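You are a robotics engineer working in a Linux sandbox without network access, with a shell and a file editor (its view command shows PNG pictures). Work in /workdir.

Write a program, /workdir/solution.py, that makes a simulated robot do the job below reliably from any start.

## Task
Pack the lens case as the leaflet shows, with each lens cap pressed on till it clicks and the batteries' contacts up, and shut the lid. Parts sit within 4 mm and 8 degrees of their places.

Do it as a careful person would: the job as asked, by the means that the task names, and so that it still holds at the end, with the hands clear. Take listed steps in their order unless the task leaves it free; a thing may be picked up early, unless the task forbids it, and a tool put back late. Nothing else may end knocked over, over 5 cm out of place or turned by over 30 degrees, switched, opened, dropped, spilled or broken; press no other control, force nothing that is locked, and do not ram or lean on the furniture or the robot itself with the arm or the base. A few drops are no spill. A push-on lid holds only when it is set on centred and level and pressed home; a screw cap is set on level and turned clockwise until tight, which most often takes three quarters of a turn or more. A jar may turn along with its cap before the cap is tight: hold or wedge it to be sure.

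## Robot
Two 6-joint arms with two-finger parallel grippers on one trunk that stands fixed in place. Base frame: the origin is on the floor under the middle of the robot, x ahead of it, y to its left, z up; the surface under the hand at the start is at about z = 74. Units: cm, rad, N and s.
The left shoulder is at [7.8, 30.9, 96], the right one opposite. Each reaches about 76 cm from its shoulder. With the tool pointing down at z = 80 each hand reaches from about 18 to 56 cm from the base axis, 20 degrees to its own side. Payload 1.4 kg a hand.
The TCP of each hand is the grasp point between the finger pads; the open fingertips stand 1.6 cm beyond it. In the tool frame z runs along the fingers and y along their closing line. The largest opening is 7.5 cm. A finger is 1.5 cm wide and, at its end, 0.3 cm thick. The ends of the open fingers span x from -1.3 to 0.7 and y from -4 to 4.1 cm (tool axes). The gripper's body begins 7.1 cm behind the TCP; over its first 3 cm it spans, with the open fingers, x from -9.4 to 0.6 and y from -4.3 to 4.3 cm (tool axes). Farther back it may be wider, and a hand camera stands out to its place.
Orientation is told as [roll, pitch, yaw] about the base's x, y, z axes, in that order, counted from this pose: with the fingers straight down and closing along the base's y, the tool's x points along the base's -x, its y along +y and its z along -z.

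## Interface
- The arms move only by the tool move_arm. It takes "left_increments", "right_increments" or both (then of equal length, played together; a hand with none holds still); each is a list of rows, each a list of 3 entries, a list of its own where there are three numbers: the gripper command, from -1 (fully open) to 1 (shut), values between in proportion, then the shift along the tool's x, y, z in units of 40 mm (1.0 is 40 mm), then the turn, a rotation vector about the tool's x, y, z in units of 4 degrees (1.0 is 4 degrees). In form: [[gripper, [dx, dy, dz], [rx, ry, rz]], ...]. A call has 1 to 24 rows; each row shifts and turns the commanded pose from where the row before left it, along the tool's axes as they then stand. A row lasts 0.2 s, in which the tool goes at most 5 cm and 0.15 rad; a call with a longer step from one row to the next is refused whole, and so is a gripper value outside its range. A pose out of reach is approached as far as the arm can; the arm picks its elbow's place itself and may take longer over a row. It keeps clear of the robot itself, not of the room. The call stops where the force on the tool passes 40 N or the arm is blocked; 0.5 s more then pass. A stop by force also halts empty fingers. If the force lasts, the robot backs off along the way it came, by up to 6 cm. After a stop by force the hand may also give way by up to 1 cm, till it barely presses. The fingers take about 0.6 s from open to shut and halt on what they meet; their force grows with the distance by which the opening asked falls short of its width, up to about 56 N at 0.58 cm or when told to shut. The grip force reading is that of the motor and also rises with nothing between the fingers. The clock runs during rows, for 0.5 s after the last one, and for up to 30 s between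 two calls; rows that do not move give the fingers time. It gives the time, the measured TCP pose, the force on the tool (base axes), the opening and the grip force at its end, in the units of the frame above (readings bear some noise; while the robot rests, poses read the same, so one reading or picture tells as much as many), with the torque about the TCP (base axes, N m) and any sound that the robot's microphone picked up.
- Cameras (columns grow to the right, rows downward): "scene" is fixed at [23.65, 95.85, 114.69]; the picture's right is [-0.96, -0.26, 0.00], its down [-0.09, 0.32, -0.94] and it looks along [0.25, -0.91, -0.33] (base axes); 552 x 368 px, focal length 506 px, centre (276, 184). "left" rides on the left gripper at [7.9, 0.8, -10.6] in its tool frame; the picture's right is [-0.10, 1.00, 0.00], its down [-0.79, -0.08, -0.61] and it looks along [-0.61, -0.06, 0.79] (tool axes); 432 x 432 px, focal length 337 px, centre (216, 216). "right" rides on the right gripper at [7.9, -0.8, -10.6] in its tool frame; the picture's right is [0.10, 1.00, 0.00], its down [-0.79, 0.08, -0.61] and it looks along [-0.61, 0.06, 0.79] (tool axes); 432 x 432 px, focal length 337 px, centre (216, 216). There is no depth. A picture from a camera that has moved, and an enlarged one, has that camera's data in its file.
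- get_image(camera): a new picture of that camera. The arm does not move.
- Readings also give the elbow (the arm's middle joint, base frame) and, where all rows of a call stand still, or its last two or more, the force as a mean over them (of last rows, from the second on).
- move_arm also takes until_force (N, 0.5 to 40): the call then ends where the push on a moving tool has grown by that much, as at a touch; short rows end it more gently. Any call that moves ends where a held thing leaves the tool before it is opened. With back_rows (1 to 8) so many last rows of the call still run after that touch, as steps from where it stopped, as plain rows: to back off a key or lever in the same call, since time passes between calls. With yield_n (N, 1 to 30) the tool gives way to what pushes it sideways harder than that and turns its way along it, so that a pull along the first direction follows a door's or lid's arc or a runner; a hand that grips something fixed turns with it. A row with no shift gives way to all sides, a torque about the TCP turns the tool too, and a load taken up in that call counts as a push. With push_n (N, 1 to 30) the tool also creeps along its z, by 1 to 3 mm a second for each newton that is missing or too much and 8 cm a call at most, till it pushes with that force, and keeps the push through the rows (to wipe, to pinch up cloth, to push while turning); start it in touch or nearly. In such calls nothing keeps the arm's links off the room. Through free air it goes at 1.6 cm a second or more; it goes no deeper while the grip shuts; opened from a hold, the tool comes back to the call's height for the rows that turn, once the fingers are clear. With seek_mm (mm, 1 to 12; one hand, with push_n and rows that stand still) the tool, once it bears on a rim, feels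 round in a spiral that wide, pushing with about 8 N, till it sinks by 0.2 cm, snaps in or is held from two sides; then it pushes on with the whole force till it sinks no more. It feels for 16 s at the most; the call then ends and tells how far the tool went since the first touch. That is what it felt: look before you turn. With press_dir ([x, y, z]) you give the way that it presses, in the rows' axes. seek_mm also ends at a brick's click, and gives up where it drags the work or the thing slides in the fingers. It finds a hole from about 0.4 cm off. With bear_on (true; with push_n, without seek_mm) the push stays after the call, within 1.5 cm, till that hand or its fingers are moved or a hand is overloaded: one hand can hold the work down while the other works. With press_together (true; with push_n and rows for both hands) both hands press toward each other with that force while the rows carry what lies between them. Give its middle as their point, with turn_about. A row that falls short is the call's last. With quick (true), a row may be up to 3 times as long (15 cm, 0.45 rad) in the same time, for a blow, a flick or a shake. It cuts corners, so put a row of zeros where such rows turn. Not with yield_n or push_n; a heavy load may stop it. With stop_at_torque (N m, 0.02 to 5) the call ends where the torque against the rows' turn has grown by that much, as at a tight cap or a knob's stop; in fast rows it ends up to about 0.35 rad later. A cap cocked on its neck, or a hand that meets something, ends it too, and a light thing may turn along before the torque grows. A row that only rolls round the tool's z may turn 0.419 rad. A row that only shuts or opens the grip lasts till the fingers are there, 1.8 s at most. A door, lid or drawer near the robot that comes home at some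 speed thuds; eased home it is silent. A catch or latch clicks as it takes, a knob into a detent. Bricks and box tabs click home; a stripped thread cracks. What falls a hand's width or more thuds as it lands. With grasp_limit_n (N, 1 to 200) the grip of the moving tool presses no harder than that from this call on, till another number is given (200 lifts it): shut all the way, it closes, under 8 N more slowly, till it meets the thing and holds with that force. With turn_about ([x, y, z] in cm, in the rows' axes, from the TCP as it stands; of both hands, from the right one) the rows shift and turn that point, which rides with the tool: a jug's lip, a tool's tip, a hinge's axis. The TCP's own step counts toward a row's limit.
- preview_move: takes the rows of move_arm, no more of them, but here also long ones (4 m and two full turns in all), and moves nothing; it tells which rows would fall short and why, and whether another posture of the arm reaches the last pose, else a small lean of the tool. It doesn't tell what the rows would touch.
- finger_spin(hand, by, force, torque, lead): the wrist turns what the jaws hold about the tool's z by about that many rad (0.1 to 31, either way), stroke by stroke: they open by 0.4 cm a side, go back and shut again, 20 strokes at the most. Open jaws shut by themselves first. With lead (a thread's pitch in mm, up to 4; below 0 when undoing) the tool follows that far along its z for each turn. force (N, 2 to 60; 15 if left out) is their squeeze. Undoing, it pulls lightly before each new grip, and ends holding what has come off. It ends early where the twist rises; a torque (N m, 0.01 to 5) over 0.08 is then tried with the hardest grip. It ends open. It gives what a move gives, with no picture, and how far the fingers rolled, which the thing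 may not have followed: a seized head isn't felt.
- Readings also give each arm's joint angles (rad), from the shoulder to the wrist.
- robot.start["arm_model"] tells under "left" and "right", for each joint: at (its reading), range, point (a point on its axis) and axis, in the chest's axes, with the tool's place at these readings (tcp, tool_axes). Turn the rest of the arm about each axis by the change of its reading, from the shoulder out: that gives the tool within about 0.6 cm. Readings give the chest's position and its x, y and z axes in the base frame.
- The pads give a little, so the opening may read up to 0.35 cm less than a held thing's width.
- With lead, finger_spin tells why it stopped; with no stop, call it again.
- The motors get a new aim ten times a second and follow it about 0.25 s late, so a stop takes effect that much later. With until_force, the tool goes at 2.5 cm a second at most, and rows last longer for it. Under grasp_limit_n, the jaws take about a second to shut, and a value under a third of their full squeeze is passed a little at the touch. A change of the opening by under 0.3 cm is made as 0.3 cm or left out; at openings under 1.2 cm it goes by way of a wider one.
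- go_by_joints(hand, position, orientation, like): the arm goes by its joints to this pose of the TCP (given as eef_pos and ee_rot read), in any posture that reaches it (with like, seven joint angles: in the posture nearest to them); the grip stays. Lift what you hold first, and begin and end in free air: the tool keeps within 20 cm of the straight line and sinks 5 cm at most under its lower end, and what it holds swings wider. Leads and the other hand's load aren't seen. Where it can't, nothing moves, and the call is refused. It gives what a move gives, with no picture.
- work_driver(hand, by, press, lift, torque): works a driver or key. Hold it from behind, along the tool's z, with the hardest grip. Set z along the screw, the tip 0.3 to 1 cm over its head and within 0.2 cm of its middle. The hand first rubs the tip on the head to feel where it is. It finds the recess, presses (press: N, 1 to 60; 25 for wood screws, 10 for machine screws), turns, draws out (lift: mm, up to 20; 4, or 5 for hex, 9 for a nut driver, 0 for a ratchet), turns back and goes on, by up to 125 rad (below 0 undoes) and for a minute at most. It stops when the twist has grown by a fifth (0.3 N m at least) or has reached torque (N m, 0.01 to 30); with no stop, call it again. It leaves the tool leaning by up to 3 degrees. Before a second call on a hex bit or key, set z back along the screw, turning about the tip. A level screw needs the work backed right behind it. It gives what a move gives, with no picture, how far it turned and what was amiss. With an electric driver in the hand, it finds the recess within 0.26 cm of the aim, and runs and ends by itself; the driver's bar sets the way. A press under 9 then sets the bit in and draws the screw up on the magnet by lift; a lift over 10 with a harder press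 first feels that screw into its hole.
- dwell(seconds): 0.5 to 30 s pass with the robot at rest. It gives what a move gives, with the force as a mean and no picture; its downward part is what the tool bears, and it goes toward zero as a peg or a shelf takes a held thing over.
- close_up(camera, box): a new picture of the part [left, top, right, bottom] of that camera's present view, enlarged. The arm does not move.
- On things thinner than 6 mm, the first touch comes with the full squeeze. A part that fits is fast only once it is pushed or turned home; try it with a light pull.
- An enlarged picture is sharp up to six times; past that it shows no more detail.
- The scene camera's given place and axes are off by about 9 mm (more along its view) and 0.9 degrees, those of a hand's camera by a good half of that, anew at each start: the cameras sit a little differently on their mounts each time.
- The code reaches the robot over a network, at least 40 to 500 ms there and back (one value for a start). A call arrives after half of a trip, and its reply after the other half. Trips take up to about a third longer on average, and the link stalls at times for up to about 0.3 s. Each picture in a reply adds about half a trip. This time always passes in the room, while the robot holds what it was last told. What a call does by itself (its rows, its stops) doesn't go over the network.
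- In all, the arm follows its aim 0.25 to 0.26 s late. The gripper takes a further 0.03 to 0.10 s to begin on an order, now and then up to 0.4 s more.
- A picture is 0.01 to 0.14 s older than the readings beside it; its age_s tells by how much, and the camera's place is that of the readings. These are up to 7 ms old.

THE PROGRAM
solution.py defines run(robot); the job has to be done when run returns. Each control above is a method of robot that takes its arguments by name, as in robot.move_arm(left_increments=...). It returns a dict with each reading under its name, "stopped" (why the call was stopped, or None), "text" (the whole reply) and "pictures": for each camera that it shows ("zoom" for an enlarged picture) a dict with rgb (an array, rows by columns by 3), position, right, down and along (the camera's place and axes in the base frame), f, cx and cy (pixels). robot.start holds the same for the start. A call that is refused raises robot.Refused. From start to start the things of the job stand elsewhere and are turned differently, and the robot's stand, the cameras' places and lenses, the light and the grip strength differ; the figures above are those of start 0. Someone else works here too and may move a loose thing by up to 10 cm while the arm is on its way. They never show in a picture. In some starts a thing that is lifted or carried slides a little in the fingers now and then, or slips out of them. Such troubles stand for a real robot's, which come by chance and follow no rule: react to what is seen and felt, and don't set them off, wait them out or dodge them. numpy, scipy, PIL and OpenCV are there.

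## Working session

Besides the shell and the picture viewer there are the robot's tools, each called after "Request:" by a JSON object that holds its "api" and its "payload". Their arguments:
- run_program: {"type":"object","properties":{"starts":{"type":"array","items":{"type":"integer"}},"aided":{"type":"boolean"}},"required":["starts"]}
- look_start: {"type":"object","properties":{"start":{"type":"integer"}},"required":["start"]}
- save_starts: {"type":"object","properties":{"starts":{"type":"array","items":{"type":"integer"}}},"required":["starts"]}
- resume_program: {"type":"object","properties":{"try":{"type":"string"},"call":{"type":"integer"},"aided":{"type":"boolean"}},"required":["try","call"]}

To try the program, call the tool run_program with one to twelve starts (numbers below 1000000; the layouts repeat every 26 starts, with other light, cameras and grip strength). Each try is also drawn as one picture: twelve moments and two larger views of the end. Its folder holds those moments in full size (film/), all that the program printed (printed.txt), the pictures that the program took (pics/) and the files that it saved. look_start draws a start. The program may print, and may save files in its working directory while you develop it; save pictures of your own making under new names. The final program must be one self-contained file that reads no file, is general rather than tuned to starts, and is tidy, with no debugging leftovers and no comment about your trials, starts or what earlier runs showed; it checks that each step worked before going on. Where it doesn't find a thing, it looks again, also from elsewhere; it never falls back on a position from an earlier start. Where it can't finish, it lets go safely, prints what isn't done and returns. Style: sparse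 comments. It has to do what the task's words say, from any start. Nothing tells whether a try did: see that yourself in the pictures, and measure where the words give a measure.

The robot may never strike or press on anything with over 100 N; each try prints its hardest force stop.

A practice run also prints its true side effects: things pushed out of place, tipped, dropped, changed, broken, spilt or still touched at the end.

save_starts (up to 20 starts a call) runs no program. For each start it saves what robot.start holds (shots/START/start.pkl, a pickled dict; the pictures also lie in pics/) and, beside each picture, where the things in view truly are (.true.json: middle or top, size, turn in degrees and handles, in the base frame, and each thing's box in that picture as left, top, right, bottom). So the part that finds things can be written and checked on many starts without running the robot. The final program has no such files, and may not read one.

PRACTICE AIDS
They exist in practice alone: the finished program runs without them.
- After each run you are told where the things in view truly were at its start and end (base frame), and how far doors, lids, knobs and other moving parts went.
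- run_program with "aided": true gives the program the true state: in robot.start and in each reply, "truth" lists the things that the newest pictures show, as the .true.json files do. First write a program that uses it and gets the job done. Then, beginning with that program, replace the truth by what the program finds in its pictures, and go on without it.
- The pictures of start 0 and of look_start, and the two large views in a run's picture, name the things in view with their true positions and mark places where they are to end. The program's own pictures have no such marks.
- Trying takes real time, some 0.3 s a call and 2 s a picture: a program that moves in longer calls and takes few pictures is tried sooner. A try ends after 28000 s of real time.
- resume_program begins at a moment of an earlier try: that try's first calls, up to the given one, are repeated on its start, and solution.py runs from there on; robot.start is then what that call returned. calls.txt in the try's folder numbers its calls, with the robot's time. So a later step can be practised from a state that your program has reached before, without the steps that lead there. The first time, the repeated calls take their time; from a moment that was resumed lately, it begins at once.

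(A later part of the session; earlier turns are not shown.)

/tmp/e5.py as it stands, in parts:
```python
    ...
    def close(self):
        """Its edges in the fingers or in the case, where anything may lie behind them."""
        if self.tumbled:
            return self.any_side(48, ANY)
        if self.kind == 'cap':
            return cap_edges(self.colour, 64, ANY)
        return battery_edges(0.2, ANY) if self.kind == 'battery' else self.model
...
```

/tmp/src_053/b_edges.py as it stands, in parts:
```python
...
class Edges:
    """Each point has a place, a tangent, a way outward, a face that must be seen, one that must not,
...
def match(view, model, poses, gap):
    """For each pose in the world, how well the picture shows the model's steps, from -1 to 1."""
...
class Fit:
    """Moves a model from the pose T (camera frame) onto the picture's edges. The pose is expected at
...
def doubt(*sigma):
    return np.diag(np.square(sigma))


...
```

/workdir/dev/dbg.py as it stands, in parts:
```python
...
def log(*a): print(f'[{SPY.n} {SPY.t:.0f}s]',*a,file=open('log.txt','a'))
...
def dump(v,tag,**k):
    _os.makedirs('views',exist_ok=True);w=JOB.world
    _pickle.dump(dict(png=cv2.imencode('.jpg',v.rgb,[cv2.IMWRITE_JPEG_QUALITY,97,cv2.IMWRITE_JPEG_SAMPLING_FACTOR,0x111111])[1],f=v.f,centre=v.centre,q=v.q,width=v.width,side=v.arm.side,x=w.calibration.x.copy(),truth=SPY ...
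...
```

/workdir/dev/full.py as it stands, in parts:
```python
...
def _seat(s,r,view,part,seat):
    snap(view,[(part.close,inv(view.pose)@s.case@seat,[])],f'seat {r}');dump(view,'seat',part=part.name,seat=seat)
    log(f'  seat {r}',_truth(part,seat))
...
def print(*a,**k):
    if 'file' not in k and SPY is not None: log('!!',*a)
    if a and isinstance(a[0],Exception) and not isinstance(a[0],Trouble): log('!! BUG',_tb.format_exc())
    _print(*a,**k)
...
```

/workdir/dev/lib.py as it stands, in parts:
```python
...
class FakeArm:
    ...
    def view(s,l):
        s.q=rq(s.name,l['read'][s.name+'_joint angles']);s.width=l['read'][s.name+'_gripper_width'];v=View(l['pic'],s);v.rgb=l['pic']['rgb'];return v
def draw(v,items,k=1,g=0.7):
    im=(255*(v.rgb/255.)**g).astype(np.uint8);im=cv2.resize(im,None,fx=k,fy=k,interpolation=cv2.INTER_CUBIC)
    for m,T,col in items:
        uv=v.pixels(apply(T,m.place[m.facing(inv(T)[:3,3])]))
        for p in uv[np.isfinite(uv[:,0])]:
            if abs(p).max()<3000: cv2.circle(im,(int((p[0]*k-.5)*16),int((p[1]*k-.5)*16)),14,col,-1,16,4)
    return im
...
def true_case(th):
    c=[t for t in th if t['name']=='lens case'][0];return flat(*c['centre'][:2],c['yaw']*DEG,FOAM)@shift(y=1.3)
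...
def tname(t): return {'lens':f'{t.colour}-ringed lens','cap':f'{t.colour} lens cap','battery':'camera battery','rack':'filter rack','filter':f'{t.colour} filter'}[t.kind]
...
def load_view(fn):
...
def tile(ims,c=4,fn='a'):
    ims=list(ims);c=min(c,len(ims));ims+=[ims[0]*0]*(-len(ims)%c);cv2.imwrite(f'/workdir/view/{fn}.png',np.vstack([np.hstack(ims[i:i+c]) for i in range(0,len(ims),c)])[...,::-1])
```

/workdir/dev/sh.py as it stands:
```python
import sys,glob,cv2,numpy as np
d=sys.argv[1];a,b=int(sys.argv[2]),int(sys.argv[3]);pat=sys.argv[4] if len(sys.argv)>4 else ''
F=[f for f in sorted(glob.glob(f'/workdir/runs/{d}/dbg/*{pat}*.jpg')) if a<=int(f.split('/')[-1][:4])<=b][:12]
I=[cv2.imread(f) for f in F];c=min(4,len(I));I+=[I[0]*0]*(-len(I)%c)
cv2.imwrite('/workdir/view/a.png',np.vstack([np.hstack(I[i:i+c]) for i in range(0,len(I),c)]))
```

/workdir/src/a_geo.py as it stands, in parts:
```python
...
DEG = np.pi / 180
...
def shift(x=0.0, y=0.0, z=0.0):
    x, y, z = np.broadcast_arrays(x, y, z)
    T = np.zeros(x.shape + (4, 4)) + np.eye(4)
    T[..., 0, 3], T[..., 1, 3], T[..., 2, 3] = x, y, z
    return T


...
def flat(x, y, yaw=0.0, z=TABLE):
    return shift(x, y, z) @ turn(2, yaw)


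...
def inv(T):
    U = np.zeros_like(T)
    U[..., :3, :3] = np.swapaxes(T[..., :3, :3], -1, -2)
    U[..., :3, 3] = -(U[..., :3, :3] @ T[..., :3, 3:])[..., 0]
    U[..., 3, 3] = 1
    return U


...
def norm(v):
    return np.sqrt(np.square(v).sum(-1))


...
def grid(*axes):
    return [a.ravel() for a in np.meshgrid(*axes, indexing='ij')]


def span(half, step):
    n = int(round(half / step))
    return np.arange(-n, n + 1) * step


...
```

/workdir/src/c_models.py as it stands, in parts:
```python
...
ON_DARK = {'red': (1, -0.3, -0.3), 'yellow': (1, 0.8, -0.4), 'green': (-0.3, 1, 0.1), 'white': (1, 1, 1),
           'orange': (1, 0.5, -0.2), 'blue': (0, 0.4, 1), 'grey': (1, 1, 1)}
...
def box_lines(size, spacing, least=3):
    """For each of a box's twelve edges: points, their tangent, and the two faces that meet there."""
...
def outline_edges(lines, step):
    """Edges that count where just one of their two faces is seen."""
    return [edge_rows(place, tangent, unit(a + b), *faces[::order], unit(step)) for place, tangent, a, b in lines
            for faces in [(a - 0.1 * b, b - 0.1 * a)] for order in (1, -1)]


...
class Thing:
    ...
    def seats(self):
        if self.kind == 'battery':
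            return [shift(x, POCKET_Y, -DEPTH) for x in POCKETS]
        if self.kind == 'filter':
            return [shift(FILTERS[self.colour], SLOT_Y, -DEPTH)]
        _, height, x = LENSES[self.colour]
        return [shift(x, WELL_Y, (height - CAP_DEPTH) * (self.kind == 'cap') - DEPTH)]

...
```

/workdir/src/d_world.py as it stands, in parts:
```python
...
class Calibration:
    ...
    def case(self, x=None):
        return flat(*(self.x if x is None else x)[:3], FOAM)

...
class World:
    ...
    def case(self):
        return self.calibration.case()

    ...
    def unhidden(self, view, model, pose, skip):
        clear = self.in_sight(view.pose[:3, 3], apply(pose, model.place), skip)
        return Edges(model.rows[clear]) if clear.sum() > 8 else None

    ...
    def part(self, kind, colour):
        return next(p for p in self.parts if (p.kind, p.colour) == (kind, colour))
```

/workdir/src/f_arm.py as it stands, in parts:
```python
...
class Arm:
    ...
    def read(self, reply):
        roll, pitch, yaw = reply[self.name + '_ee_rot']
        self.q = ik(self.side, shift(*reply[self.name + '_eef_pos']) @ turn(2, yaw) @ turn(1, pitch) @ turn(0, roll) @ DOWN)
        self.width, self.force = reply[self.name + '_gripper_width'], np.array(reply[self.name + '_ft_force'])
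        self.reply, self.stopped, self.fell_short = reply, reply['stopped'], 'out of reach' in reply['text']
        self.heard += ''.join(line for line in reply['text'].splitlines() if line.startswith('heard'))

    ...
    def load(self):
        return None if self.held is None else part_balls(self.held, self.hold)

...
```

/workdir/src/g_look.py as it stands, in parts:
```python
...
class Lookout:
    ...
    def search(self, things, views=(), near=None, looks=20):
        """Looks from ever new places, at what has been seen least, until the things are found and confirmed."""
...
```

View /workdir/view/a.png

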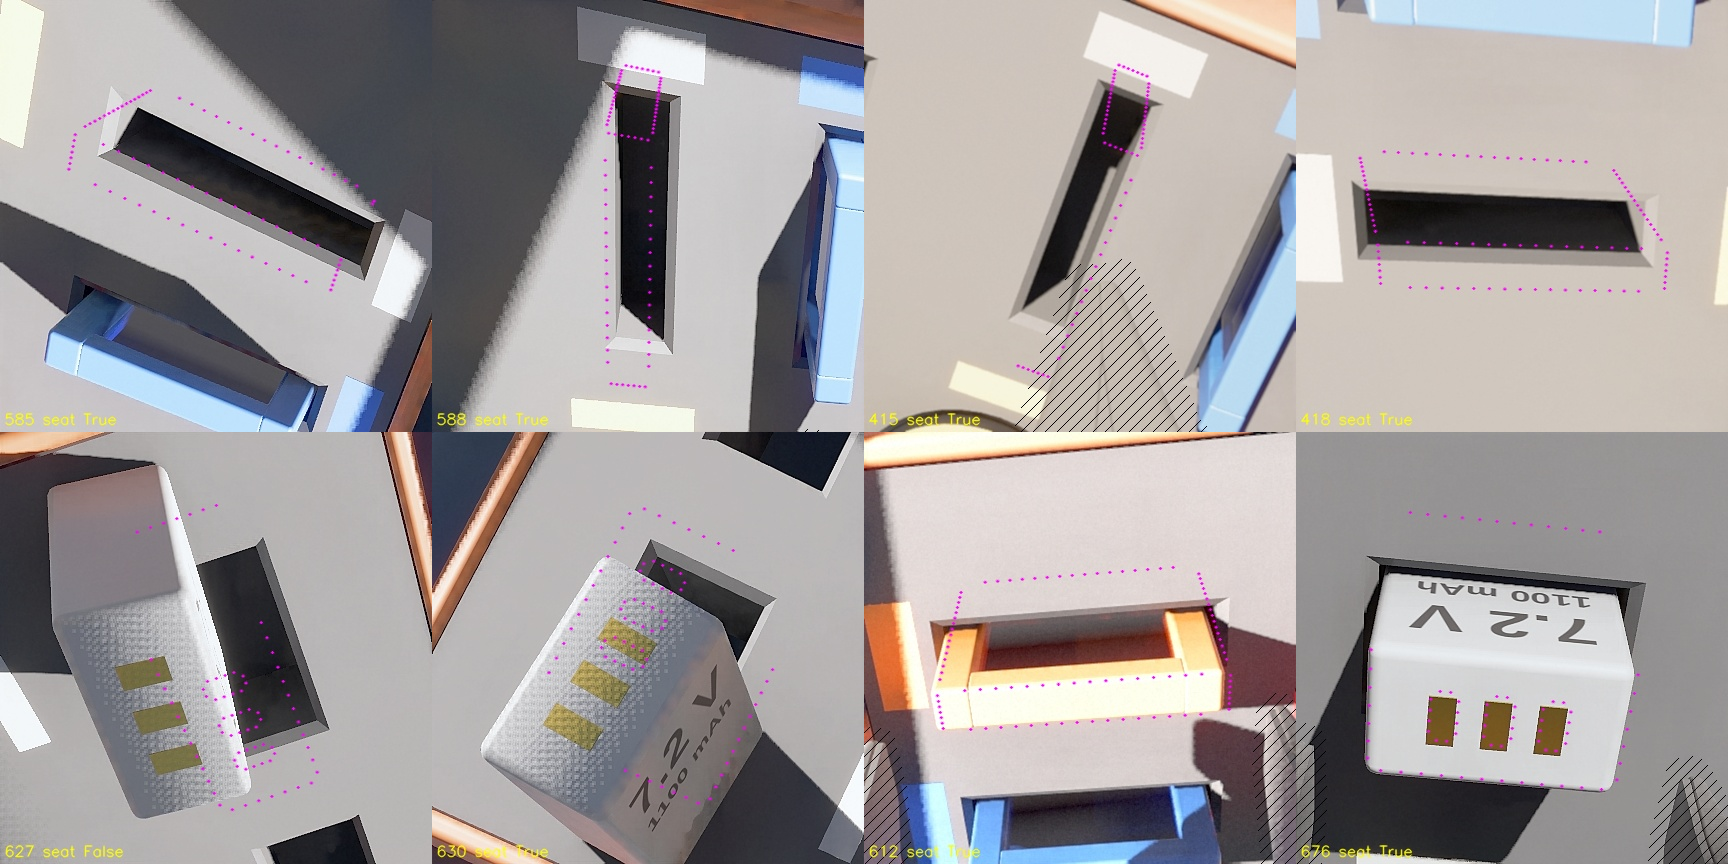

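```bash
cd /workdir/dev; sed -n 140,230p ../src/b_edges.py; cat > seat.py <<'E'
from lib import *
import collections
R=[]
for f in sorted(glob.glob('/workdir/runs/0[3-9]*/views/*_seat.pkl')):
    d=pickle.load(open(f,'rb'))
    if 'known' not in d or 'lens case' not in d['known']: continue
    d,w,v=load_view(f);p=[p for p in w.parts if p.name==d['part']]
    p=d['thing'] or p[-1];seat=d['seat']
    T=[flat(*x['centre'][:2],x['yaw']*DEG,x['foot_top_z'][0]) for x in d['known'].get(tname(p),[])]
    if not T: continue
    off=min([(inv(true_case(d['known']['lens case'])@seat)@P)[:3,3] for P in T],key=norm)
    R.append((f,p.kind,p.colour,norm(off)<0.7,off))
pickle.dump(R,open('/tmp/seats.pkl','wb'))
print(collections.Counter((r[1],r[3]) for r in R))
E
time python seat.py
```

```text
        sums.append([total, count, due])
    total, count, due = np.hstack(sums)
    return total / (0.65 * count + 0.35 * np.maximum(due, 0.8 * due.max()) + 1e-6)


def find_edges(view, model, T, reach):
    """Looks up to reach (cm) across each edge of the model, posed at T in the camera's frame."""
    index = np.flatnonzero(model.facing(inv(T)[:3, 3]))
    X = apply(T, model.place[index])
    uv = view.pixels(X)
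    along = unit(view.pixels(X + 0.01 * model.tangent[index] @ T[:3, :3].T) - uv)
    normal = np.c_[-along[:, 1], along[:, 0]]
    normal *= np.sign(((view.pixels(X + 0.01 * model.out[index] @ T[:3, :3].T) - uv) * normal).sum(1))[:, None]
    keep = np.all((uv > 0) & (uv < view.size), 1) & np.isfinite(normal[:, 0])
    index, X, uv, normal = index[keep], X[keep], uv[keep], normal[keep]
    if not len(index):
        return index, uv, normal, np.zeros(0, bool)
    pixels = np.maximum(reach * view.f / X[:, 2], 2.0)
    pitch = np.maximum(pixels / 14, 0.5)
    offsets = np.arange(-17, 18) * pitch[:, None]
    line = lookup(view.log, uv[:, :1] + offsets * normal[:, :1], uv[:, 1:] + offsets * normal[:, 1:])
    step, offsets = line[:, :-4] - line[:, 4:], offsets[:, 3:-3]
    clear = np.isfinite(step[:, 11:20, 0]).all(1)
    step = np.nan_to_num(step)
    size, wanted = norm(step), model.step[index]
    strength = np.where(wanted.any(1)[:, None], (step * wanted[:, None]).sum(2), size)
    before, peak, after = strength[:, :-2], strength[:, 1:-1], strength[:, 2:]
    chroma = np.abs(wanted.sum(1))[:, None] < 0.9
    good = (peak >= before) & (peak > after) & (peak > 0.09) & (np.abs(offsets) <= pixels[:, None]) \
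        & (peak > np.where(chroma, 0.15, 0.6) * size[:, 1:-1])
    merit = good * np.sqrt(np.abs(peak)) * np.exp(-0.7 * (offsets / pixels[:, None]) ** 2)
    at = np.arange(len(index)), merit.argmax(1)
    fine = 0.5 * (before[at] - after[at]) / np.minimum(before[at] - 2 * peak[at] + after[at], -1e-6)
    found = uv + (offsets[at] + np.clip(fine, -1, 1) * pitch)[:, None] * normal
    return index[clear], found[clear], normal[clear], good[at][clear]


class Fit:
    """Moves a model from the pose T (camera frame) onto the picture's edges. The pose is expected at
    prior, with the covariance doubt along and about the model's axes."""

    def __init__(self, view, model, T, reaches, doubt, prior=None):
        prior, firmness = T if prior is None else prior, np.linalg.inv(doubt)
        self.info = np.zeros((6, 6))
        for reach in reaches:
            self.support, self.count, self.seen, self.index = 0.0, 0, 0.0, []
            index, found, normal, good = find_edges(view, model, T, reach)
            if good.sum() < 6:
                break
            place, found, normal = model.place[index[good]], found[good], normal[good]
            for _ in range(3):
                X = apply(T, place)
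                scale = view.f / X[:, 2]
                error = np.nan_to_num(((found - view.pixels(X)) * normal).sum(1), nan=99)
                push = np.c_[normal, -(normal * X[:, :2]).sum(1) / X[:, 2]] * scale[:, None] @ T[:3, :3]
                J = np.c_[push, np.cross(place, push)]
                weight = 0.5 / (np.maximum(reach * scale / 3, 0.6) ** 2 + error ** 2)
                self.info = J.T @ (J * weight[:, None])
                pull = J.T @ (weight * error) - firmness @ to_twist(inv(prior) @ T)
                T = T @ from_twist(np.linalg.solve(self.info + firmness, pull))
            self.index = index[good][np.abs(error) < np.maximum(0.05 * scale, 0.9)]
            self.count = len(self.index)
            self.support = self.count / len(index)
            self.seen = len(index) / max(1, model.facing(inv(T)[:3, 3]).sum())
        self.pose, self.world = T, view.pose @ T
        self.doubt = np.linalg.inv(self.info + firmness)


def doubt(*sigma):
    return np.diag(np.square(sigma))


def outer_doubt(T, *sigma):
    """The same for a model at the pose T, given along and about the outer frame's axes."""
    R = np.kron(np.eye(2), T[:3, :3])
    return R.T @ doubt(*sigma) @ R


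def climb(view, model, poses, middle, steps):
    """Moves each pose to the best of random ones near it, by steps (cm, rad) that shrink. Square poses stay square."""
    for move, swing in steps:
        twists = RANDOM.normal(size=(80, 6)) * np.repeat([move, swing], 3) * np.linspace(0, 1.5, 80)[:, None]
        changes = np.where(is_square(poses)[:, None, None, None], from_twist(twists * [1, 1, 1, 0, 0, 1]), from_twist(twists))
        pivots = shift(*(poses @ middle)[:, :3, 3].T)[:, None]
        trials = pivots @ changes @ inv(pivots) @ poses[:, None]
        scores = match(view, model, trials.reshape(-1, 4, 4), 0.8 * move).reshape(len(poses), -1)
        poses = trials[np.arange(len(poses)), scores.argmax(1)]
    return poses, scores.max(1)
Counter({('lens', np.True_): 289, ('filter', np.True_): 205, ('battery', np.True_): 136, ('cap', np.True_): 43, ('lens', np.False_): 8, ('filter', np.False_): 4, ('battery', np.False_): 2})
real	0m50.384s
user	0m46.547s
sys	0m1.411s
```

```bash
cd /workdir/dev; cat > seat2.py <<'E'
from lib import *
import collections
R=pickle.load(open('/tmp/seats.pkl','rb'));out=[]
def feats(w,view,part,seat):
    pose=w.case@seat;model=w.unhidden(view,part.close,pose,(part,)) or part.close
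    x,y,z=grid(span(0.48,0.08),span(0.48,0.08),np.arange(-0.3,0.65,0.1))
    poses=pose@shift(x,y,z);s=match(view,model,poses,0.08);b=poses[s.argmax()]
    fit=Fit(view,model,inv(view.pose)@b,(0.15,0.08,0.05),doubt(0.1,0.1,0.1,0.03,0.03,0.04 if part.period else 0.001))
    return s.max(),fit.support,match(view,model,fit.world[None],0.04)[0],fit.count
k=int(sys.argv[1])
for i,(f,kind,colour,ok,off) in enumerate(R):
    if kind=='cap' or i%2!=k or ok and kind=='lens' and i%6>1: continue
    d,w,v=load_view(f);p=d['thing'] or [p for p in w.parts if p.name==d['part']][-1]
    out.append((f,kind,colour,'pos' if ok else 'neg',feats(w,v,p,d['seat'])))
    if ok and i%6<2:
        for dx,dy in((1.3,0.3),(-0.4,1.5),(-2.2,-1)): out.append((f,kind,colour,'off',feats(w,v,p,d['seat']@shift(dx,dy))))
pickle.dump(out,open(f'/tmp/seat2_{k}.pkl','wb'))
E
time (python seat2.py 0 & python seat2.py 1; wait)
python - <<'E'
import pickle,numpy as np,collections
np.set_printoptions(precision=2,suppress=True,linewidth=170)
O=pickle.load(open('/tmp/seat2_0.pkl','rb'))+pickle.load(open('/tmp/seat2_1.pkl','rb'))
G=collections.defaultdict(list)
for f,k,c,l,x in O: G[(k,c if k=='filter' else '',l)].append(x)
for g in sorted(G):
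    X=np.array(G[g]);q=[0,2,5,20,50] if g[2]=='pos' else [50,80,95,98,100]
    print(g,len(X),*[np.percentile(X[:,i],q) for i in range(3)])
E
```

```text
('battery', '', 'neg') 2 [0.39 0.46 0.5  0.51 0.51] [0.33 0.34 0.34 0.34 0.34] [0.27 0.3  0.32 0.32 0.32]
('battery', '', 'off') 114 [0.29 0.63 0.77 0.93 1.  ] [0.27 0.65 0.78 0.98 1.  ] [0.2  0.61 0.76 0.96 0.97]
('battery', '', 'pos') 136 [0.93 0.96 0.96 1.   1.  ] [0.89 0.94 0.98 1.   1.  ] [0.88 0.91 0.94 0.98 1.  ]
('filter', 'blue', 'off') 57 [0.57 0.76 0.9  0.92 0.99] [0.63 0.8  0.92 0.94 1.  ] [0.5  0.65 0.79 0.87 0.98]
('filter', 'blue', 'pos') 69 [0.74 0.78 0.79 0.89 0.96] [0.81 0.85 0.88 0.97 1.  ] [0.66 0.72 0.76 0.85 0.92]
('filter', 'grey', 'neg') 4 [0.68 0.7  0.72 0.73 0.73] [0.66 0.73 0.79 0.8  0.81] [0.5  0.51 0.52 0.52 0.53]
('filter', 'grey', 'off') 51 [0.47 0.75 0.81 0.83 0.86] [0.66 0.81 0.89 0.9  0.9 ] [0.4  0.63 0.72 0.76 0.84]
('filter', 'grey', 'pos') 67 [0.68 0.77 0.8  0.86 0.9 ] [0.69 0.83 0.85 0.93 0.98] [0.6  0.65 0.68 0.79 0.85]
('filter', 'orange', 'off') 84 [0.58 0.77 0.85 0.88 0.9 ] [0.67 0.79 0.88 0.92 0.97] [0.45 0.66 0.78 0.84 0.84]
('filter', 'orange', 'pos') 69 [0.76 0.8  0.82 0.89 0.94] [0.76 0.81 0.86 0.97 1.  ] [0.58 0.62 0.72 0.83 0.89]
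('lens', '', 'neg') 8 [0.12 0.13 0.4  0.49 0.54] [0.18 0.25 0.46 0.53 0.57] [0.07 0.1  0.33 0.4  0.45]
('lens', '', 'off') 315 [0.19 0.33 0.5  0.58 0.82] [0.19 0.34 0.47 0.56 0.86] [0.13 0.25 0.42 0.55 0.82]
('lens', '', 'pos') 105 [0.16 0.25 0.68 0.8  0.88] [0.18 0.28 0.59 0.81 0.9 ] [0.07 0.18 0.61 0.74 0.85]
real	1m24.032s
user	2m40.528s
sys	0m3.851s
```

```bash
cd /workdir/dev; python - <<'E'
from lib import *
R=[r for r in pickle.load(open('/tmp/seats.pkl','rb')) if r[2]=='grey' and r[3]]
I=[]
for r in R[::3][:24]:
    d,w,v=load_view(r[0]);I.append(cv2.resize(draw(v,[]),(288,288)))
tile(I,6)
E
```

```text
(no output)
```

View /workdir/view/a.png

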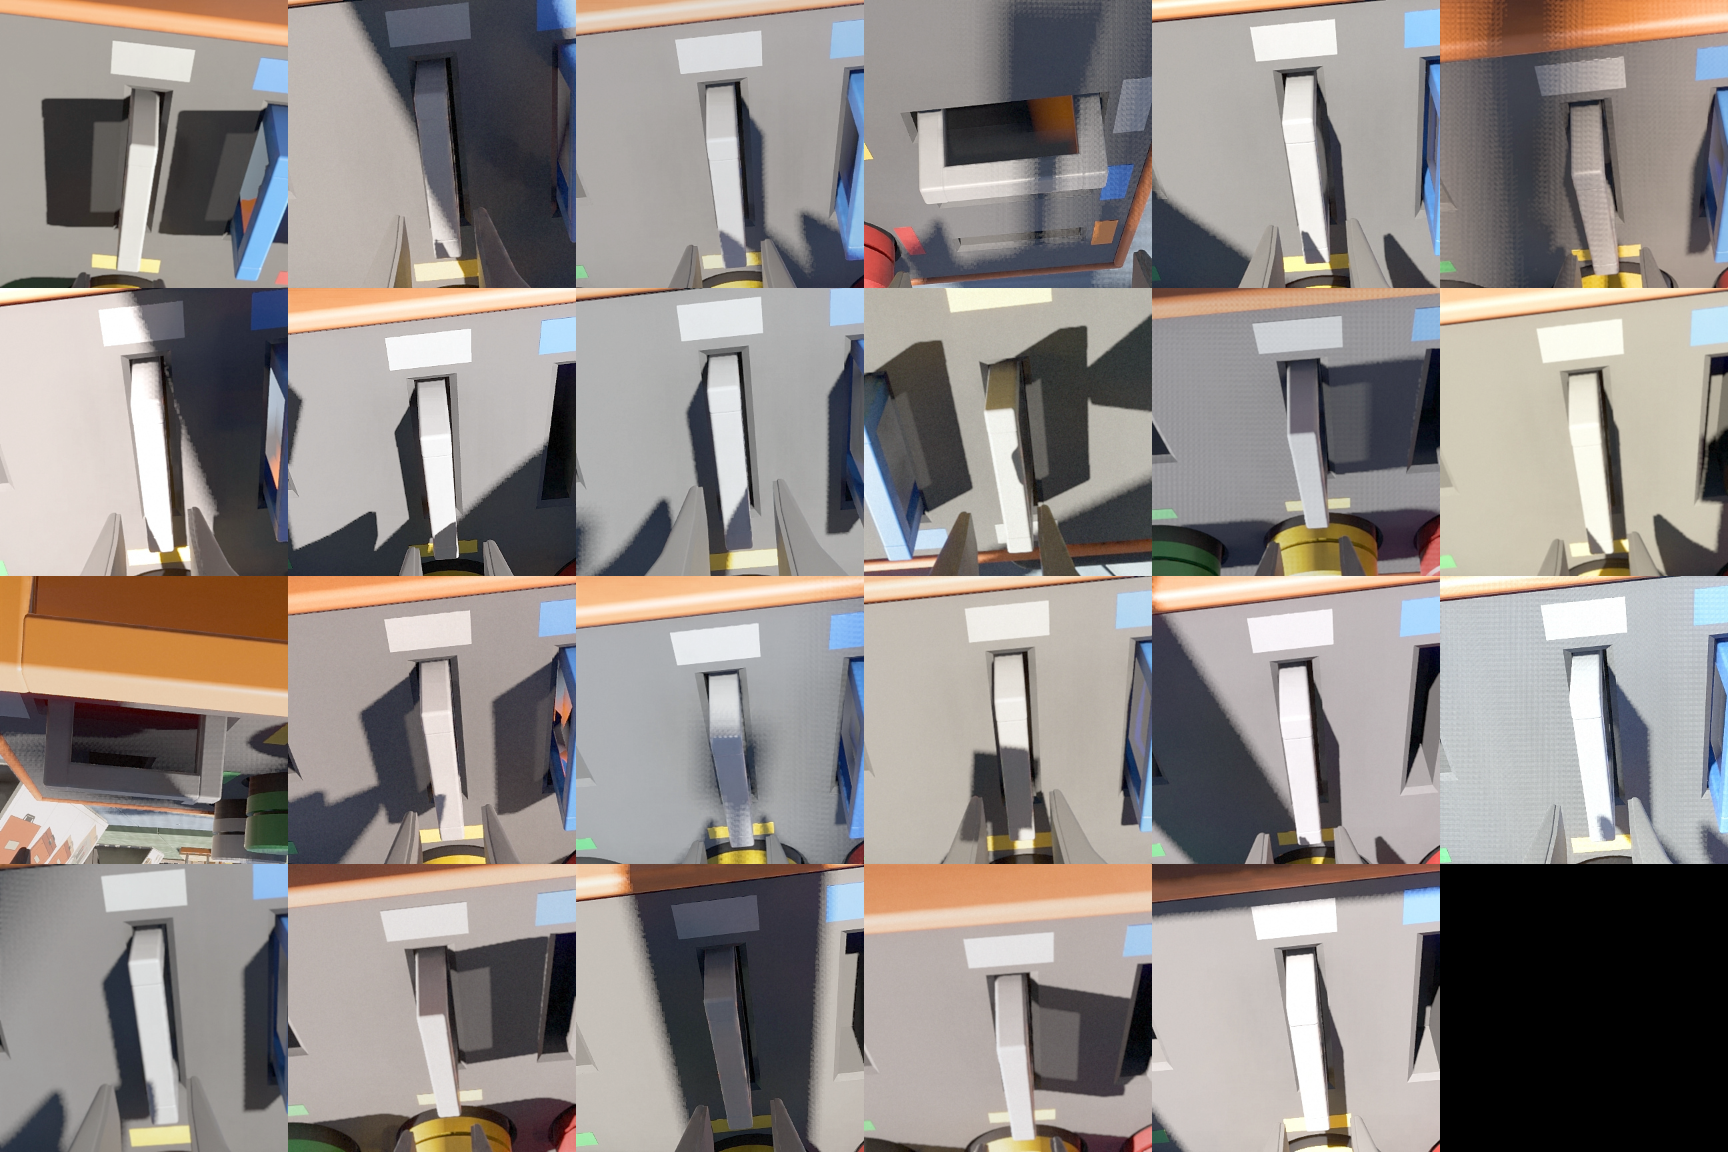

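```bash
cd /workdir/dev; cat > seat3.py <<'E'
from lib import *
R=pickle.load(open('/tmp/seats.pkl','rb'));out=[]
def feats(w,view,part,seat):
    pose=w.case@seat;r=[]
    x,y,z=grid(span(0.48,0.08),span(0.48,0.08),np.arange(-0.3,0.65,0.1));poses=pose@shift(x,y,z)
    sg=Edges(*outline_edges(box_lines(part.size,0.3),ON_DARK[part.colour]))
    for m in (part.close,sg,Edges(part.close.rows,sg.rows)):
        m=w.unhidden(view,m,pose,(part,)) or m;r.append(match(view,m,poses,0.08).max())
    return r
k=int(sys.argv[1])
for i,(f,kind,colour,ok,off) in enumerate(R):
    if kind!='filter' or i%2!=k: continue
    d,w,v=load_view(f);p=d['thing']
    out.append((f,kind,colour,'pos' if ok else 'neg',feats(w,v,p,d['seat'])))
pickle.dump(out,open(f'/tmp/seat2_{k}.pkl','wb'))
E
time (python seat3.py 0 & python seat3.py 1; wait)
python - <<'E'
import pickle,numpy as np,collections
np.set_printoptions(precision=2,suppress=True,linewidth=170)
O=pickle.load(open('/tmp/seat2_0.pkl','rb'))+pickle.load(open('/tmp/seat2_1.pkl','rb'))
G=collections.defaultdict(list)
for f,k,c,l,x in O: G[(k,c if k=='filter' else '',l)].append(x)
for g in sorted(G):
    X=np.array(G[g]);q=[0,2,5,20,50] if g[2]=='pos' else [0,50,80,100]
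    print(g,len(X),*[np.percentile(X[:,i],q) for i in range(3)])
E
```

```text
('filter', 'blue', 'pos') 69 [0.74 0.78 0.79 0.89 0.96] [0.35 0.52 0.68 0.89 0.98] [0.58 0.71 0.78 0.87 0.95]
('filter', 'grey', 'neg') 4 [0.66 0.68 0.7  0.73] [0.17 0.23 0.31 0.35] [0.21 0.25 0.28 0.33]
('filter', 'grey', 'pos') 67 [0.68 0.77 0.8  0.86 0.9 ] [0.37 0.64 0.71 0.88 0.97] [0.65 0.66 0.73 0.86 0.91]
('filter', 'orange', 'pos') 69 [0.76 0.8  0.82 0.89 0.94] [0.25 0.4  0.64 0.89 0.99] [0.58 0.62 0.72 0.88 0.94]
real	0m57.207s
user	1m45.607s
sys	0m2.994s
```

```bash
cd /workdir/dev; python sh.py 060_start117 60 104 refit; grep -n "MOVE\|!!\|search" ../runs/060_start117/log.txt | tail -22 | cut -c1-170; grep -n "MOVE\|!!\|make_out\|DROP" ../runs/060_start110/log.txt | sed -n 1,75p | cut -c1-170
```

```text
33:[153 288s] !! the green lens has slipped out
35:[154 289s]   search True [('green lens', 'none'), ('white lens', 1.07), ('white cap', 14.68)] leaflet True
39:[160 305s]   search True [('white lens', 1.07), ('white cap', 14.68)] leaflet True
40:[160 305s] MOVE white lens left tilt 0 0 lean 0 0 cost 3.5 from [33.89 33.11] err 1.07 aside [29.67 20.18]
42:[163 313s] !! the white lens has moved
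44:[166 317s] MOVE green lens left tilt 16 16 lean 0 0 cost 1.3 from [37.71 32.99] err 0.24 SEAT
53:[190 351s] MOVE red lens left tilt 8 8 lean 0 0 cost 1.5 from [24.59 29.24] err 0.08 SEAT
62:[213 387s] MOVE white lens left tilt 32 32 lean 0 0 cost 2.9 from [33.31 33.96] err 0.56 SEAT
71:[237 422s] MOVE yellow cap right tilt 0 0 lean 0 0 cost 2.0 from [ 29.14 -40.37] err 0.4 SEAT
80:[262 466s] MOVE green cap right tilt 8 8 lean 0 0 cost 2.5 from [ 25.29 -26.03] err 0.06 SEAT
84:[276 490s] !! the green cap has slipped out
86:[277 491s]   search True [('green cap', 'none'), ('white cap', 14.72)] leaflet True
90:[283 506s]   search True [('white cap', 14.72)] leaflet True
91:[283 506s] MOVE red cap right tilt 16 16 lean 0 0 cost 3.1 from [ 56.67 -21.4 ] err 0.23 SEAT
100:[312 556s] MOVE green cap right tilt 16 16 lean 0 0 cost 2.7 from [ 24.81 -25.65] err 0.61 SEAT
109:[334 591s] !! the next step is out of reach
111:[337 595s] !! the next step is out of reach
113:[339 598s] !! the next step is out of reach
115:[340 599s] !! the next step is out of reach
117:[341 601s] !! the next step is out of reach
119:[342 603s] !! the next step is out of reach
121:[345 611s] !! Not done: pack the white cap, pack the orange filter, pack the blue filter, pack the grey filter, pack the battery, pack the battery, shut the lid
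7:[79 155s] MOVE drag right [10.3 -4. ] [0.71 0.71] 3 from [44.94  3.57] -89 to [46.73  5.81] -88
9:[100 201s] MOVE drag right [10.3 -4. ] [0.38 0.92] 3 from [46.04  4.29] -87 to [47.29  7.02] -88
11:[119 239s] MOVE lid right 60 1.0 [ 15.5  -15.     3.14  -0.3   -0.3   -0.4    0.45  -1.57]
13:[130 268s] MOVE yellow cap right tilt 48 48 lean 0 0 cost 8.6 from [ 60.4  -13.67] err 0.6 aside [31.51 19.77]
16:[145 294s] DROPPED yellow cap row 12 of 38 at [61.18 -6.58 98.22] lean 0
17:[145 294s] !! the yellow cap has slipped out
22:[154 320s]   make_out True ([66.9, -5.1, 74.7], 17) tumbled True TRUE [([66.2, -5.8, 75.5], 160)]
24:[154 320s] MOVE battery right tilt 0 0 lean 0 0 cost 2.6 from [ 38.68 -19.53] err 0.56 aside [ 44.47 -22.46]
27:[165 350s] DROPPED battery row 6 of 8 at [ 43.53 -21.67  78.18] lean 0
28:[165 350s] !! the battery has slipped out
35:[174 370s]   make_out True ([43.6, -21.6, 76.6], 0) tumbled False TRUE [([43.1, -21.8, 76.6], 0), ([41.5, -41.4, 76.6], 0)]
37:[174 370s] MOVE battery right tilt 0 0 lean 0 0 cost 2.6 from [ 43.62 -21.6 ] err 0.56 aside [ 48.36 -20.35]
42:[192 404s] MOVE battery right tilt 8 8 lean 0 0 cost 2.6 from [ 48.06 -20.34] err 0.63 aside [ 48.72 -26.23]
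47:[210 439s] MOVE battery right tilt 0 0 lean 0 0 cost 2.5 from [ 48.82 -26.32] err 0.87 aside [ 51.32 -27.64]
52:[226 470s] MOVE battery right tilt 8 8 lean 0 0 cost 2.6 from [ 51.2  -27.61] err 0.67 aside [ 46.59 -22.21]
57:[244 506s] MOVE battery right tilt 8 8 lean 0 0 cost 2.8 from [ 46.32 -22.12] err 0.78 aside [ 54.25 -34.25]
62:[261 537s] MOVE battery right tilt 8 8 lean 0 0 cost 2.6 from [ 54.31 -34.25] err 1.09 aside [ 54.36 -33.84]
67:[279 567s] MOVE battery right tilt 8 8 lean 0 0 cost 2.7 from [ 54.52 -33.77] err 1.09 aside [ 53.39 -34.67]
72:[299 600s] MOVE battery right tilt 8 8 lean 0 0 cost 2.6 from [ 53.51 -34.73] err 1.06 aside [ 52.49 -31.02]
77:[316 632s] MOVE battery right tilt 8 8 lean 0 0 cost 2.5 from [ 52.82 -30.92] err 0.94 aside [ 52.27 -26.04]
82:[335 664s] MOVE battery right tilt 8 8 lean 0 0 cost 2.6 from [ 52.48 -26.12] err 0.96 aside [ 54.69 -25.88]
87:[352 695s] MOVE battery right tilt 8 8 lean 0 0 cost 2.6 from [ 54.75 -25.82] err 0.91 aside [ 54.79 -24.87]
92:[369 728s] MOVE battery right tilt 8 8 lean 0 0 cost 2.6 from [ 54.93 -24.88] err 0.92 aside [ 54.55 -24.8 ]
97:[389 761s] MOVE battery right tilt 8 8 lean 0 0 cost 2.7 from [ 54.49 -24.95] err 0.89 aside [ 52.3  -31.15]
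102:[407 794s] MOVE battery right tilt 8 8 lean 0 0 cost 2.5 from [ 52.65 -31.22] err 0.95 aside [ 52.11 -26.71]
107:[425 826s] MOVE battery right tilt 0 0 lean 0 0 cost 2.8 from [ 52.28 -26.59] err 0.97 aside [ 51.78 -25.85]
112:[445 862s] MOVE battery right tilt 0 0 lean 0 0 cost 2.9 from [ 51.55 -25.93] err 0.68 aside [ 43.78 -23.41]
117:[463 897s] MOVE battery right tilt 0 0 lean 0 0 cost 2.7 from [ 43.67 -23.33] err 0.64 aside [ 52.04 -30.83]
122:[481 929s] MOVE battery right tilt 0 0 lean 0 0 cost 2.9 from [ 52.13 -30.85] err 0.88 aside [ 50.42 -24.3 ]
127:[501 969s] MOVE battery right tilt 0 0 lean 0 0 cost 2.7 from [ 50.31 -24.32] err 0.72 aside [ 52.19 -27.42]
132:[521 1005s] MOVE battery right tilt 8 8 lean 0 0 cost 2.7 from [ 52.19 -27.33] err 0.66 aside [ 50.39 -22.  ]
137:[538 1038s] MOVE battery right tilt 0 0 lean 0 0 cost 2.7 from [ 50.45 -22.03] err 0.79 aside [ 51.53 -25.88]
142:[556 1070s] MOVE battery right tilt 8 8 lean 0 0 cost 2.6 from [ 51.61 -25.73] err 0.7 aside [ 52.88 -23.36]
147:[575 1102s] MOVE battery right tilt 8 8 lean 0 0 cost 2.7 from [ 53.  -23.4] err 0.84 aside [ 53.6  -19.68]
152:[591 1134s] MOVE battery right tilt 8 8 lean 0 0 cost 2.8 from [ 53.65 -19.77] err 0.86 aside [ 49.99 -19.13]
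157:[609 1165s] MOVE battery right tilt 8 8 lean 0 0 cost 2.8 from [ 50.05 -19.  ] err 0.74 aside [ 53.84 -20.94]
162:[627 1199s] MOVE battery right tilt 8 8 lean 0 0 cost 2.8 from [ 54.01 -20.85] err 0.83 aside [ 46.2  -23.35]
167:[645 1232s] MOVE battery right tilt 0 0 lean 0 0 cost 2.7 from [ 46.21 -23.36] err 0.74 aside [ 50.79 -31.58]
172:[661 1267s] MOVE battery right tilt 0 0 lean 0 0 cost 2.8 from [ 50.89 -31.51] err 0.92 aside [ 54.16 -30.55]
177:[678 1303s] !! the battery is not where it was thought to be
184:[687 1324s]   make_out False ([51.6, -26.9, 76.6], 0) tumbled True TRUE [([53.4, -30.6, 76.6], 0), ([41.5, -41.4, 76.6], 0)]
188:[691 1338s]   make_out True ([54.0, -30.8, 76.6], 0) tumbled False TRUE [([53.4, -30.6, 76.6], 0), ([41.5, -41.4, 76.6], 0)]
190:[691 1338s] MOVE battery right tilt 8 8 lean 0 0 cost 2.7 from [ 53.96 -30.77] err 0.57 aside [ 54.86 -29.14]
195:[710 1376s] !! the battery is not where it was thought to be
202:[719 1394s]   make_out True ([54.9, -29.1, 76.6], 0) tumbled False TRUE [([54.0, -29.4, 76.6], 0), ([41.5, -41.4, 76.6], 0)]
204:[719 1394s] MOVE battery right tilt 8 8 lean 0 0 cost 2.8 from [ 54.94 -29.07] err 0.97 aside [ 49.55 -24.74]
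209:[735 1430s] MOVE battery right tilt 8 8 lean 0 0 cost 2.9 from [ 49.63 -24.72] err 0.8 aside [ 55.27 -30.17]
214:[751 1464s] MOVE battery right tilt 8 8 lean 0 0 cost 2.7 from [ 55.55 -30.14] err 0.85 aside [ 53.96 -28.31]
219:[769 1499s] MOVE battery right tilt 8 8 lean 0 0 cost 2.9 from [ 54.   -28.21] err 0.79 aside [ 54.79 -33.49]
224:[788 1540s] MOVE battery right tilt 8 8 lean 0 0 cost 2.7 from [ 54.96 -33.5 ] err 0.88 aside [ 54.67 -29.14]
229:[806 1576s] MOVE battery right tilt 8 8 lean 0 0 cost 2.8 from [ 54.71 -29.21] err 0.78 aside [ 50.49 -23.99]
234:[825 1609s] MOVE battery right tilt 0 0 lean 0 0 cost 2.8 from [ 50.6  -23.85] err 0.89 aside [ 47.3  -25.56]
239:[841 1642s] MOVE battery right tilt 8 8 lean 0 0 cost 2.8 from [ 47.19 -25.71] err 0.63 aside [ 52.4  -27.88]
241:[844 1657s] !! the battery is not where it was thought to be
246:[852 1671s] MOVE battery right tilt 8 8 lean 0 0 cost 2.9 from [ 47.42 -25.48] err 0.93 aside [ 55.42 -23.68]
251:[871 1708s] MOVE battery right tilt 8 8 lean 0 0 cost 2.9 from [ 55.51 -23.72] err 0.92 aside [ 55.22 -31.87]
256:[891 1740s] MOVE battery right tilt 8 8 lean 0 0 cost 2.7 from [ 55.13 -31.77] err 0.83 aside [ 51.25 -27.73]
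261:[910 1772s] MOVE battery right tilt 0 0 lean 0 0 cost 2.8 from [ 51.28 -27.59] err 0.88 aside [ 52.28 -27.61]
266:[928 1806s] MOVE battery right tilt 0 0 lean 0 0 cost 2.7 from [ 52.24 -27.59] err 0.72 aside [ 50.35 -23.76]
271:[946 1840s] MOVE battery right tilt 0 0 lean 0 0 cost 2.7 from [ 50.35 -23.8 ] err 0.59 aside [ 51.07 -23.27]
276:[965 1872s] MOVE battery right tilt 8 8 lean 0 0 cost 2.9 from [ 51.04 -23.21] err 0.71 aside [ 47.38 -19.95]
281:[984 1906s] MOVE battery right tilt 0 0 lean 0 0 cost 2.7 from [ 47.4  -19.82] err 0.72 aside [ 51.81 -28.5 ]
286:[1001 1938s] MOVE battery right tilt 0 0 lean 0 0 cost 2.7 from [ 51.87 -28.55] err 0.63 aside [ 45.9  -21.33]
291:[1020 1974s] MOVE battery right tilt 0 0 lean 0 0 cost 2.6 from [ 45.87 -21.36] err 0.58 aside [ 43.71 -21.83]
296:[1040 2006s] MOVE battery right tilt 16 16 lean 0 0 cost 2.9 from [ 43.6  -21.82] err 0.53 aside [ 52.37 -27.12]
301:[1059 2040s] MOVE battery right tilt 8 8 lean 0 0 cost 2.7 from [ 52.54 -27.07] err 0.92 aside [ 46.67 -25.35]
306:[1077 2071s] MOVE battery right tilt 0 0 lean 0 0 cost 2.7 from [ 46.73 -25.38] err 0.8 aside [ 45.87 -22.73]
311:[1094 2103s] MOVE battery right tilt 8 8 lean 0 0 cost 2.7 from [ 45.76 -22.69] err 0.58 aside [ 45.81 -21.4 ]
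316:[1112 2134s] MOVE battery right tilt 0 0 lean 0 0 cost 2.6 from [ 45.58 -21.28] err 0.72 aside [ 45.25 -19.41]
321:[1129 2164s] MOVE battery right tilt 8 8 lean 0 0 cost 2.7 from [ 45.03 -19.51] err 0.52 aside [ 50.8  -26.16]
326:[1145 2195s] MOVE battery right tilt 0 0 lean 0 0 cost 2.9 from [ 51.02 -26.1 ] err 0.81 aside [ 44.84 -20.77]
331:[1162 2227s] MOVE battery right tilt 0 0 lean 0 0 cost 2.8 from [ 44.74 -20.85] err 0.55 aside [ 49.75 -27.86]
336:[1178 2260s] MOVE battery right tilt 8 8 lean 0 0 cost 2.7 from [ 49.77 -27.8 ] err 0.77 aside [ 54.42 -23.58]
341:[1195 2294s] MOVE battery right tilt 8 8 lean 0 0 cost 2.9 from [ 54.47 -23.54] err 0.83 aside [ 46.64 -18.45]
346:[1217 2330s] MOVE battery right tilt 0 0 lean 0 0 cost 2.9 from [ 46.6  -18.47] err 0.71 aside [ 43.45 -22.92]
```

View /workdir/view/a.png

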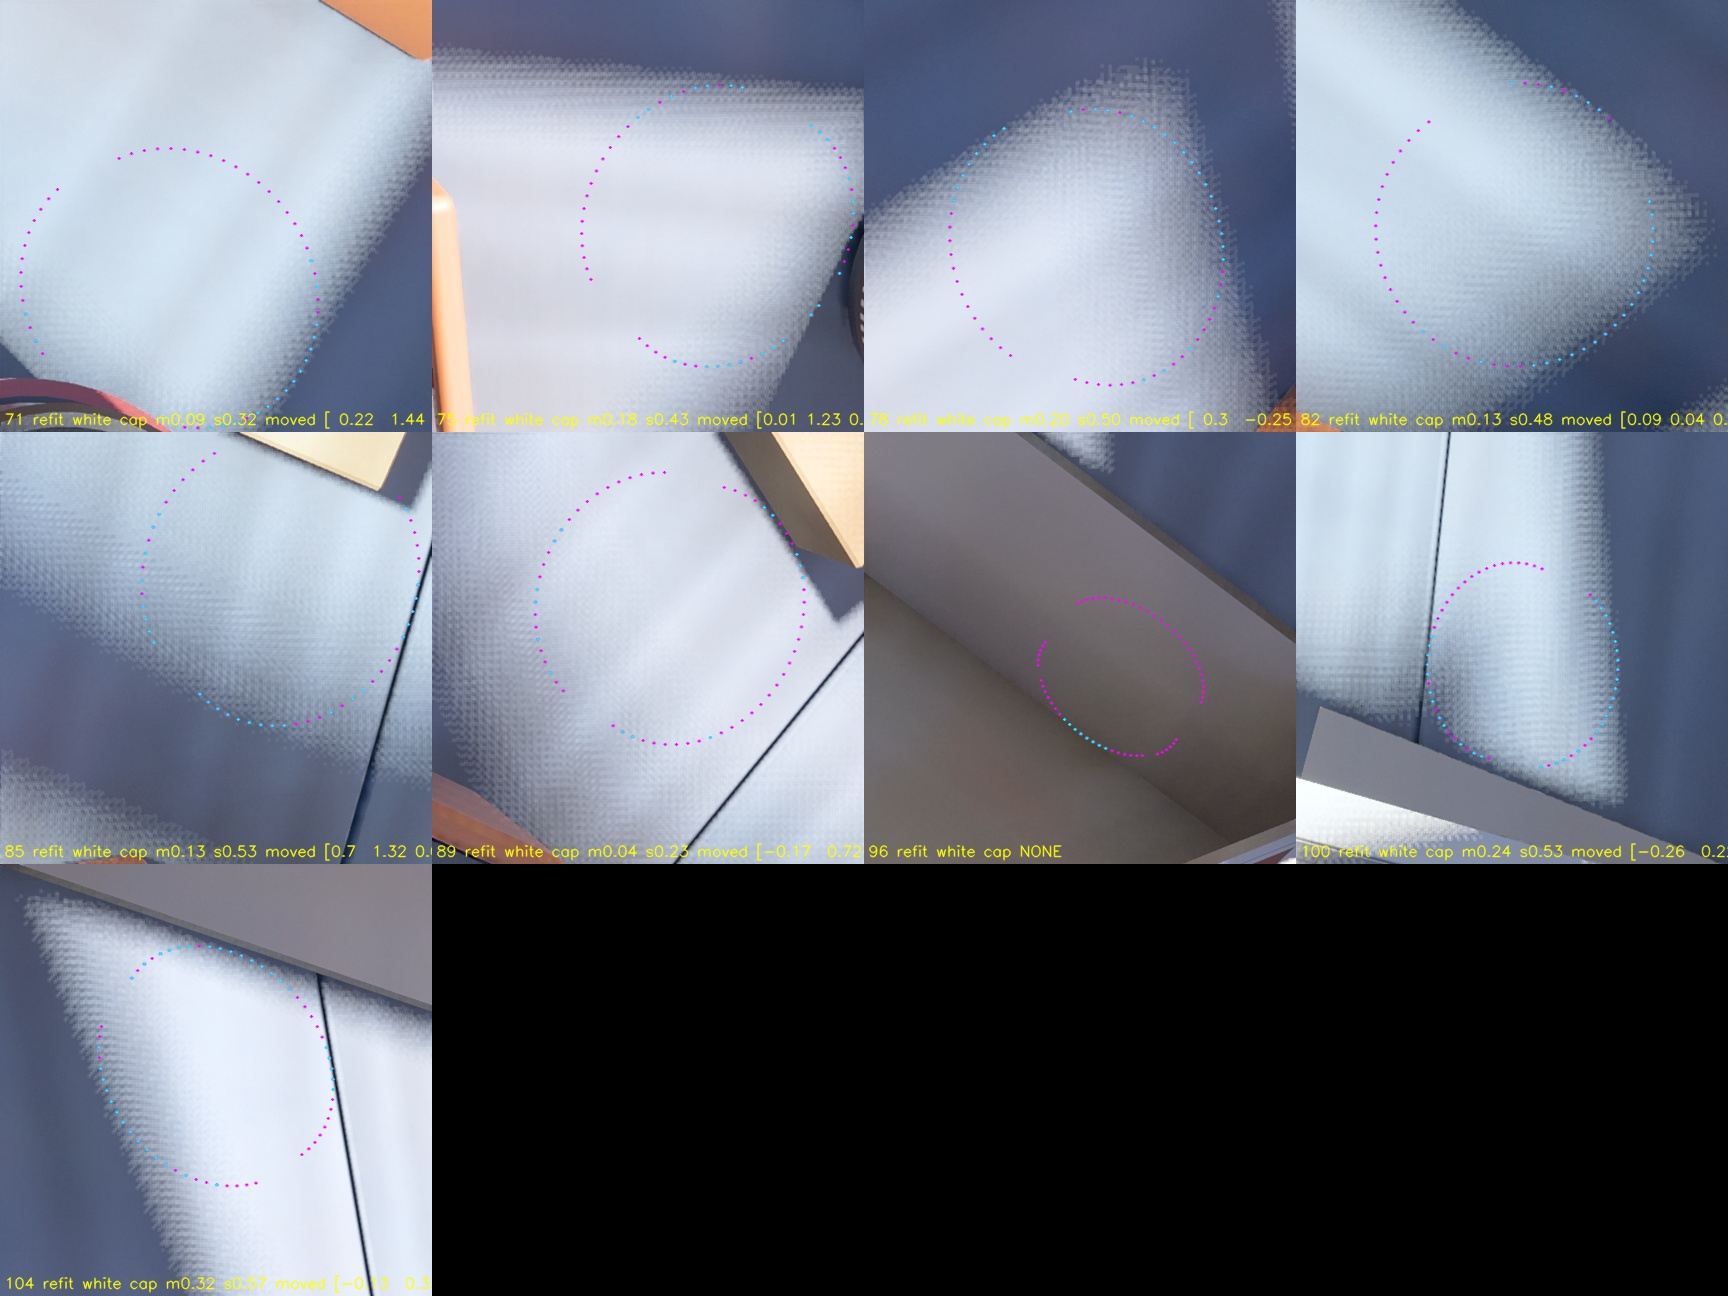

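```bash
cd /workdir; python - <<'E'
import glob,re,collections,numpy as np
np.set_printoptions(precision=2,suppress=True,linewidth=170)
A=collections.defaultdict(list);B=collections.defaultdict(list)
for f in sorted(glob.glob('runs/05[0-9]*/log.txt')+glob.glob('runs/060*/log.txt')):
    L=open(f).read().splitlines()
    for i,l in enumerate(L):
        m=re.search(r'refit (\w+ cap|battery|white lens) m([\d.]+) s([\d.]+)',l)
        if m:
            (A if i and 'MOVE' in L[i-1] or 'hold' in L[i-1] else B)[m[1]].append(float(m[2]))
for k in A: print(k,'pick',len(A[k]),np.sort(A[k])[:12],'| confirm',np.sort(B[k]))
E
```

```text
yellow cap pick 85 [0.25 0.34 0.41 0.58 0.58 0.6  0.61 0.69 0.71 0.71 0.72 0.72] | confirm [0.66 0.89 0.92 0.99]
white lens pick 105 [0.01 0.02 0.06 0.08 0.51 0.55 0.58 0.61 0.61 0.62 0.62 0.64] | confirm [0.02 0.51 0.55 0.56 0.63 0.63 0.65 0.65 0.71 0.74 0.74 0.83 0.84 0.85 0.85 0.86 0.87 0.91 0.91 0.91 0.92]
red cap pick 86 [0.15 0.21 0.81 0.82 0.83 0.88 0.88 0.89 0.9  0.9  0.9  0.91] | confirm [0.87 0.88 0.89 0.92 0.96 0.96 0.97 0.97 0.97 1.  ]
white cap pick 118 [0.15 0.16 0.16 0.18 0.2  0.22 0.32 0.47 0.57 0.59 0.62 0.62] | confirm [0.01 0.02 0.02 0.03 0.03 0.04 0.04 0.04 0.04 0.05 0.05 0.06 0.06 0.06 0.08 0.08 0.09 0.11 0.11 0.12 0.13 0.13 0.18 0.2  0.24 0.32 0.62 0.72 0.75 0.77 0.81 0.81 0.81
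 0.84 0.84 0.84 0.94 0.95 0.97 1.   1.   1.  ]
green cap pick 80 [0.41 0.44 0.51 0.55 0.56 0.61 0.62 0.65 0.65 0.65 0.67 0.67] | confirm [0.38 0.45 0.51 0.56 0.63 0.69 0.75 0.81 0.86]
battery pick 380 [0.1  0.1  0.13 0.21 0.22 0.26 0.29 0.31 0.36 0.36 0.41 0.42] | confirm [0.01 0.01 0.02 0.02 0.02 0.03 0.08 0.28 0.51 0.54 0.67 0.67 0.67 0.68 0.71 0.74 0.76 0.77 0.82 0.83 0.84 0.85 0.86 0.86 0.88 0.89 0.92 0.95 0.96 0.96 0.97 0.97 0.97
 0.97 0.98 0.99 1.   1.  ]
```

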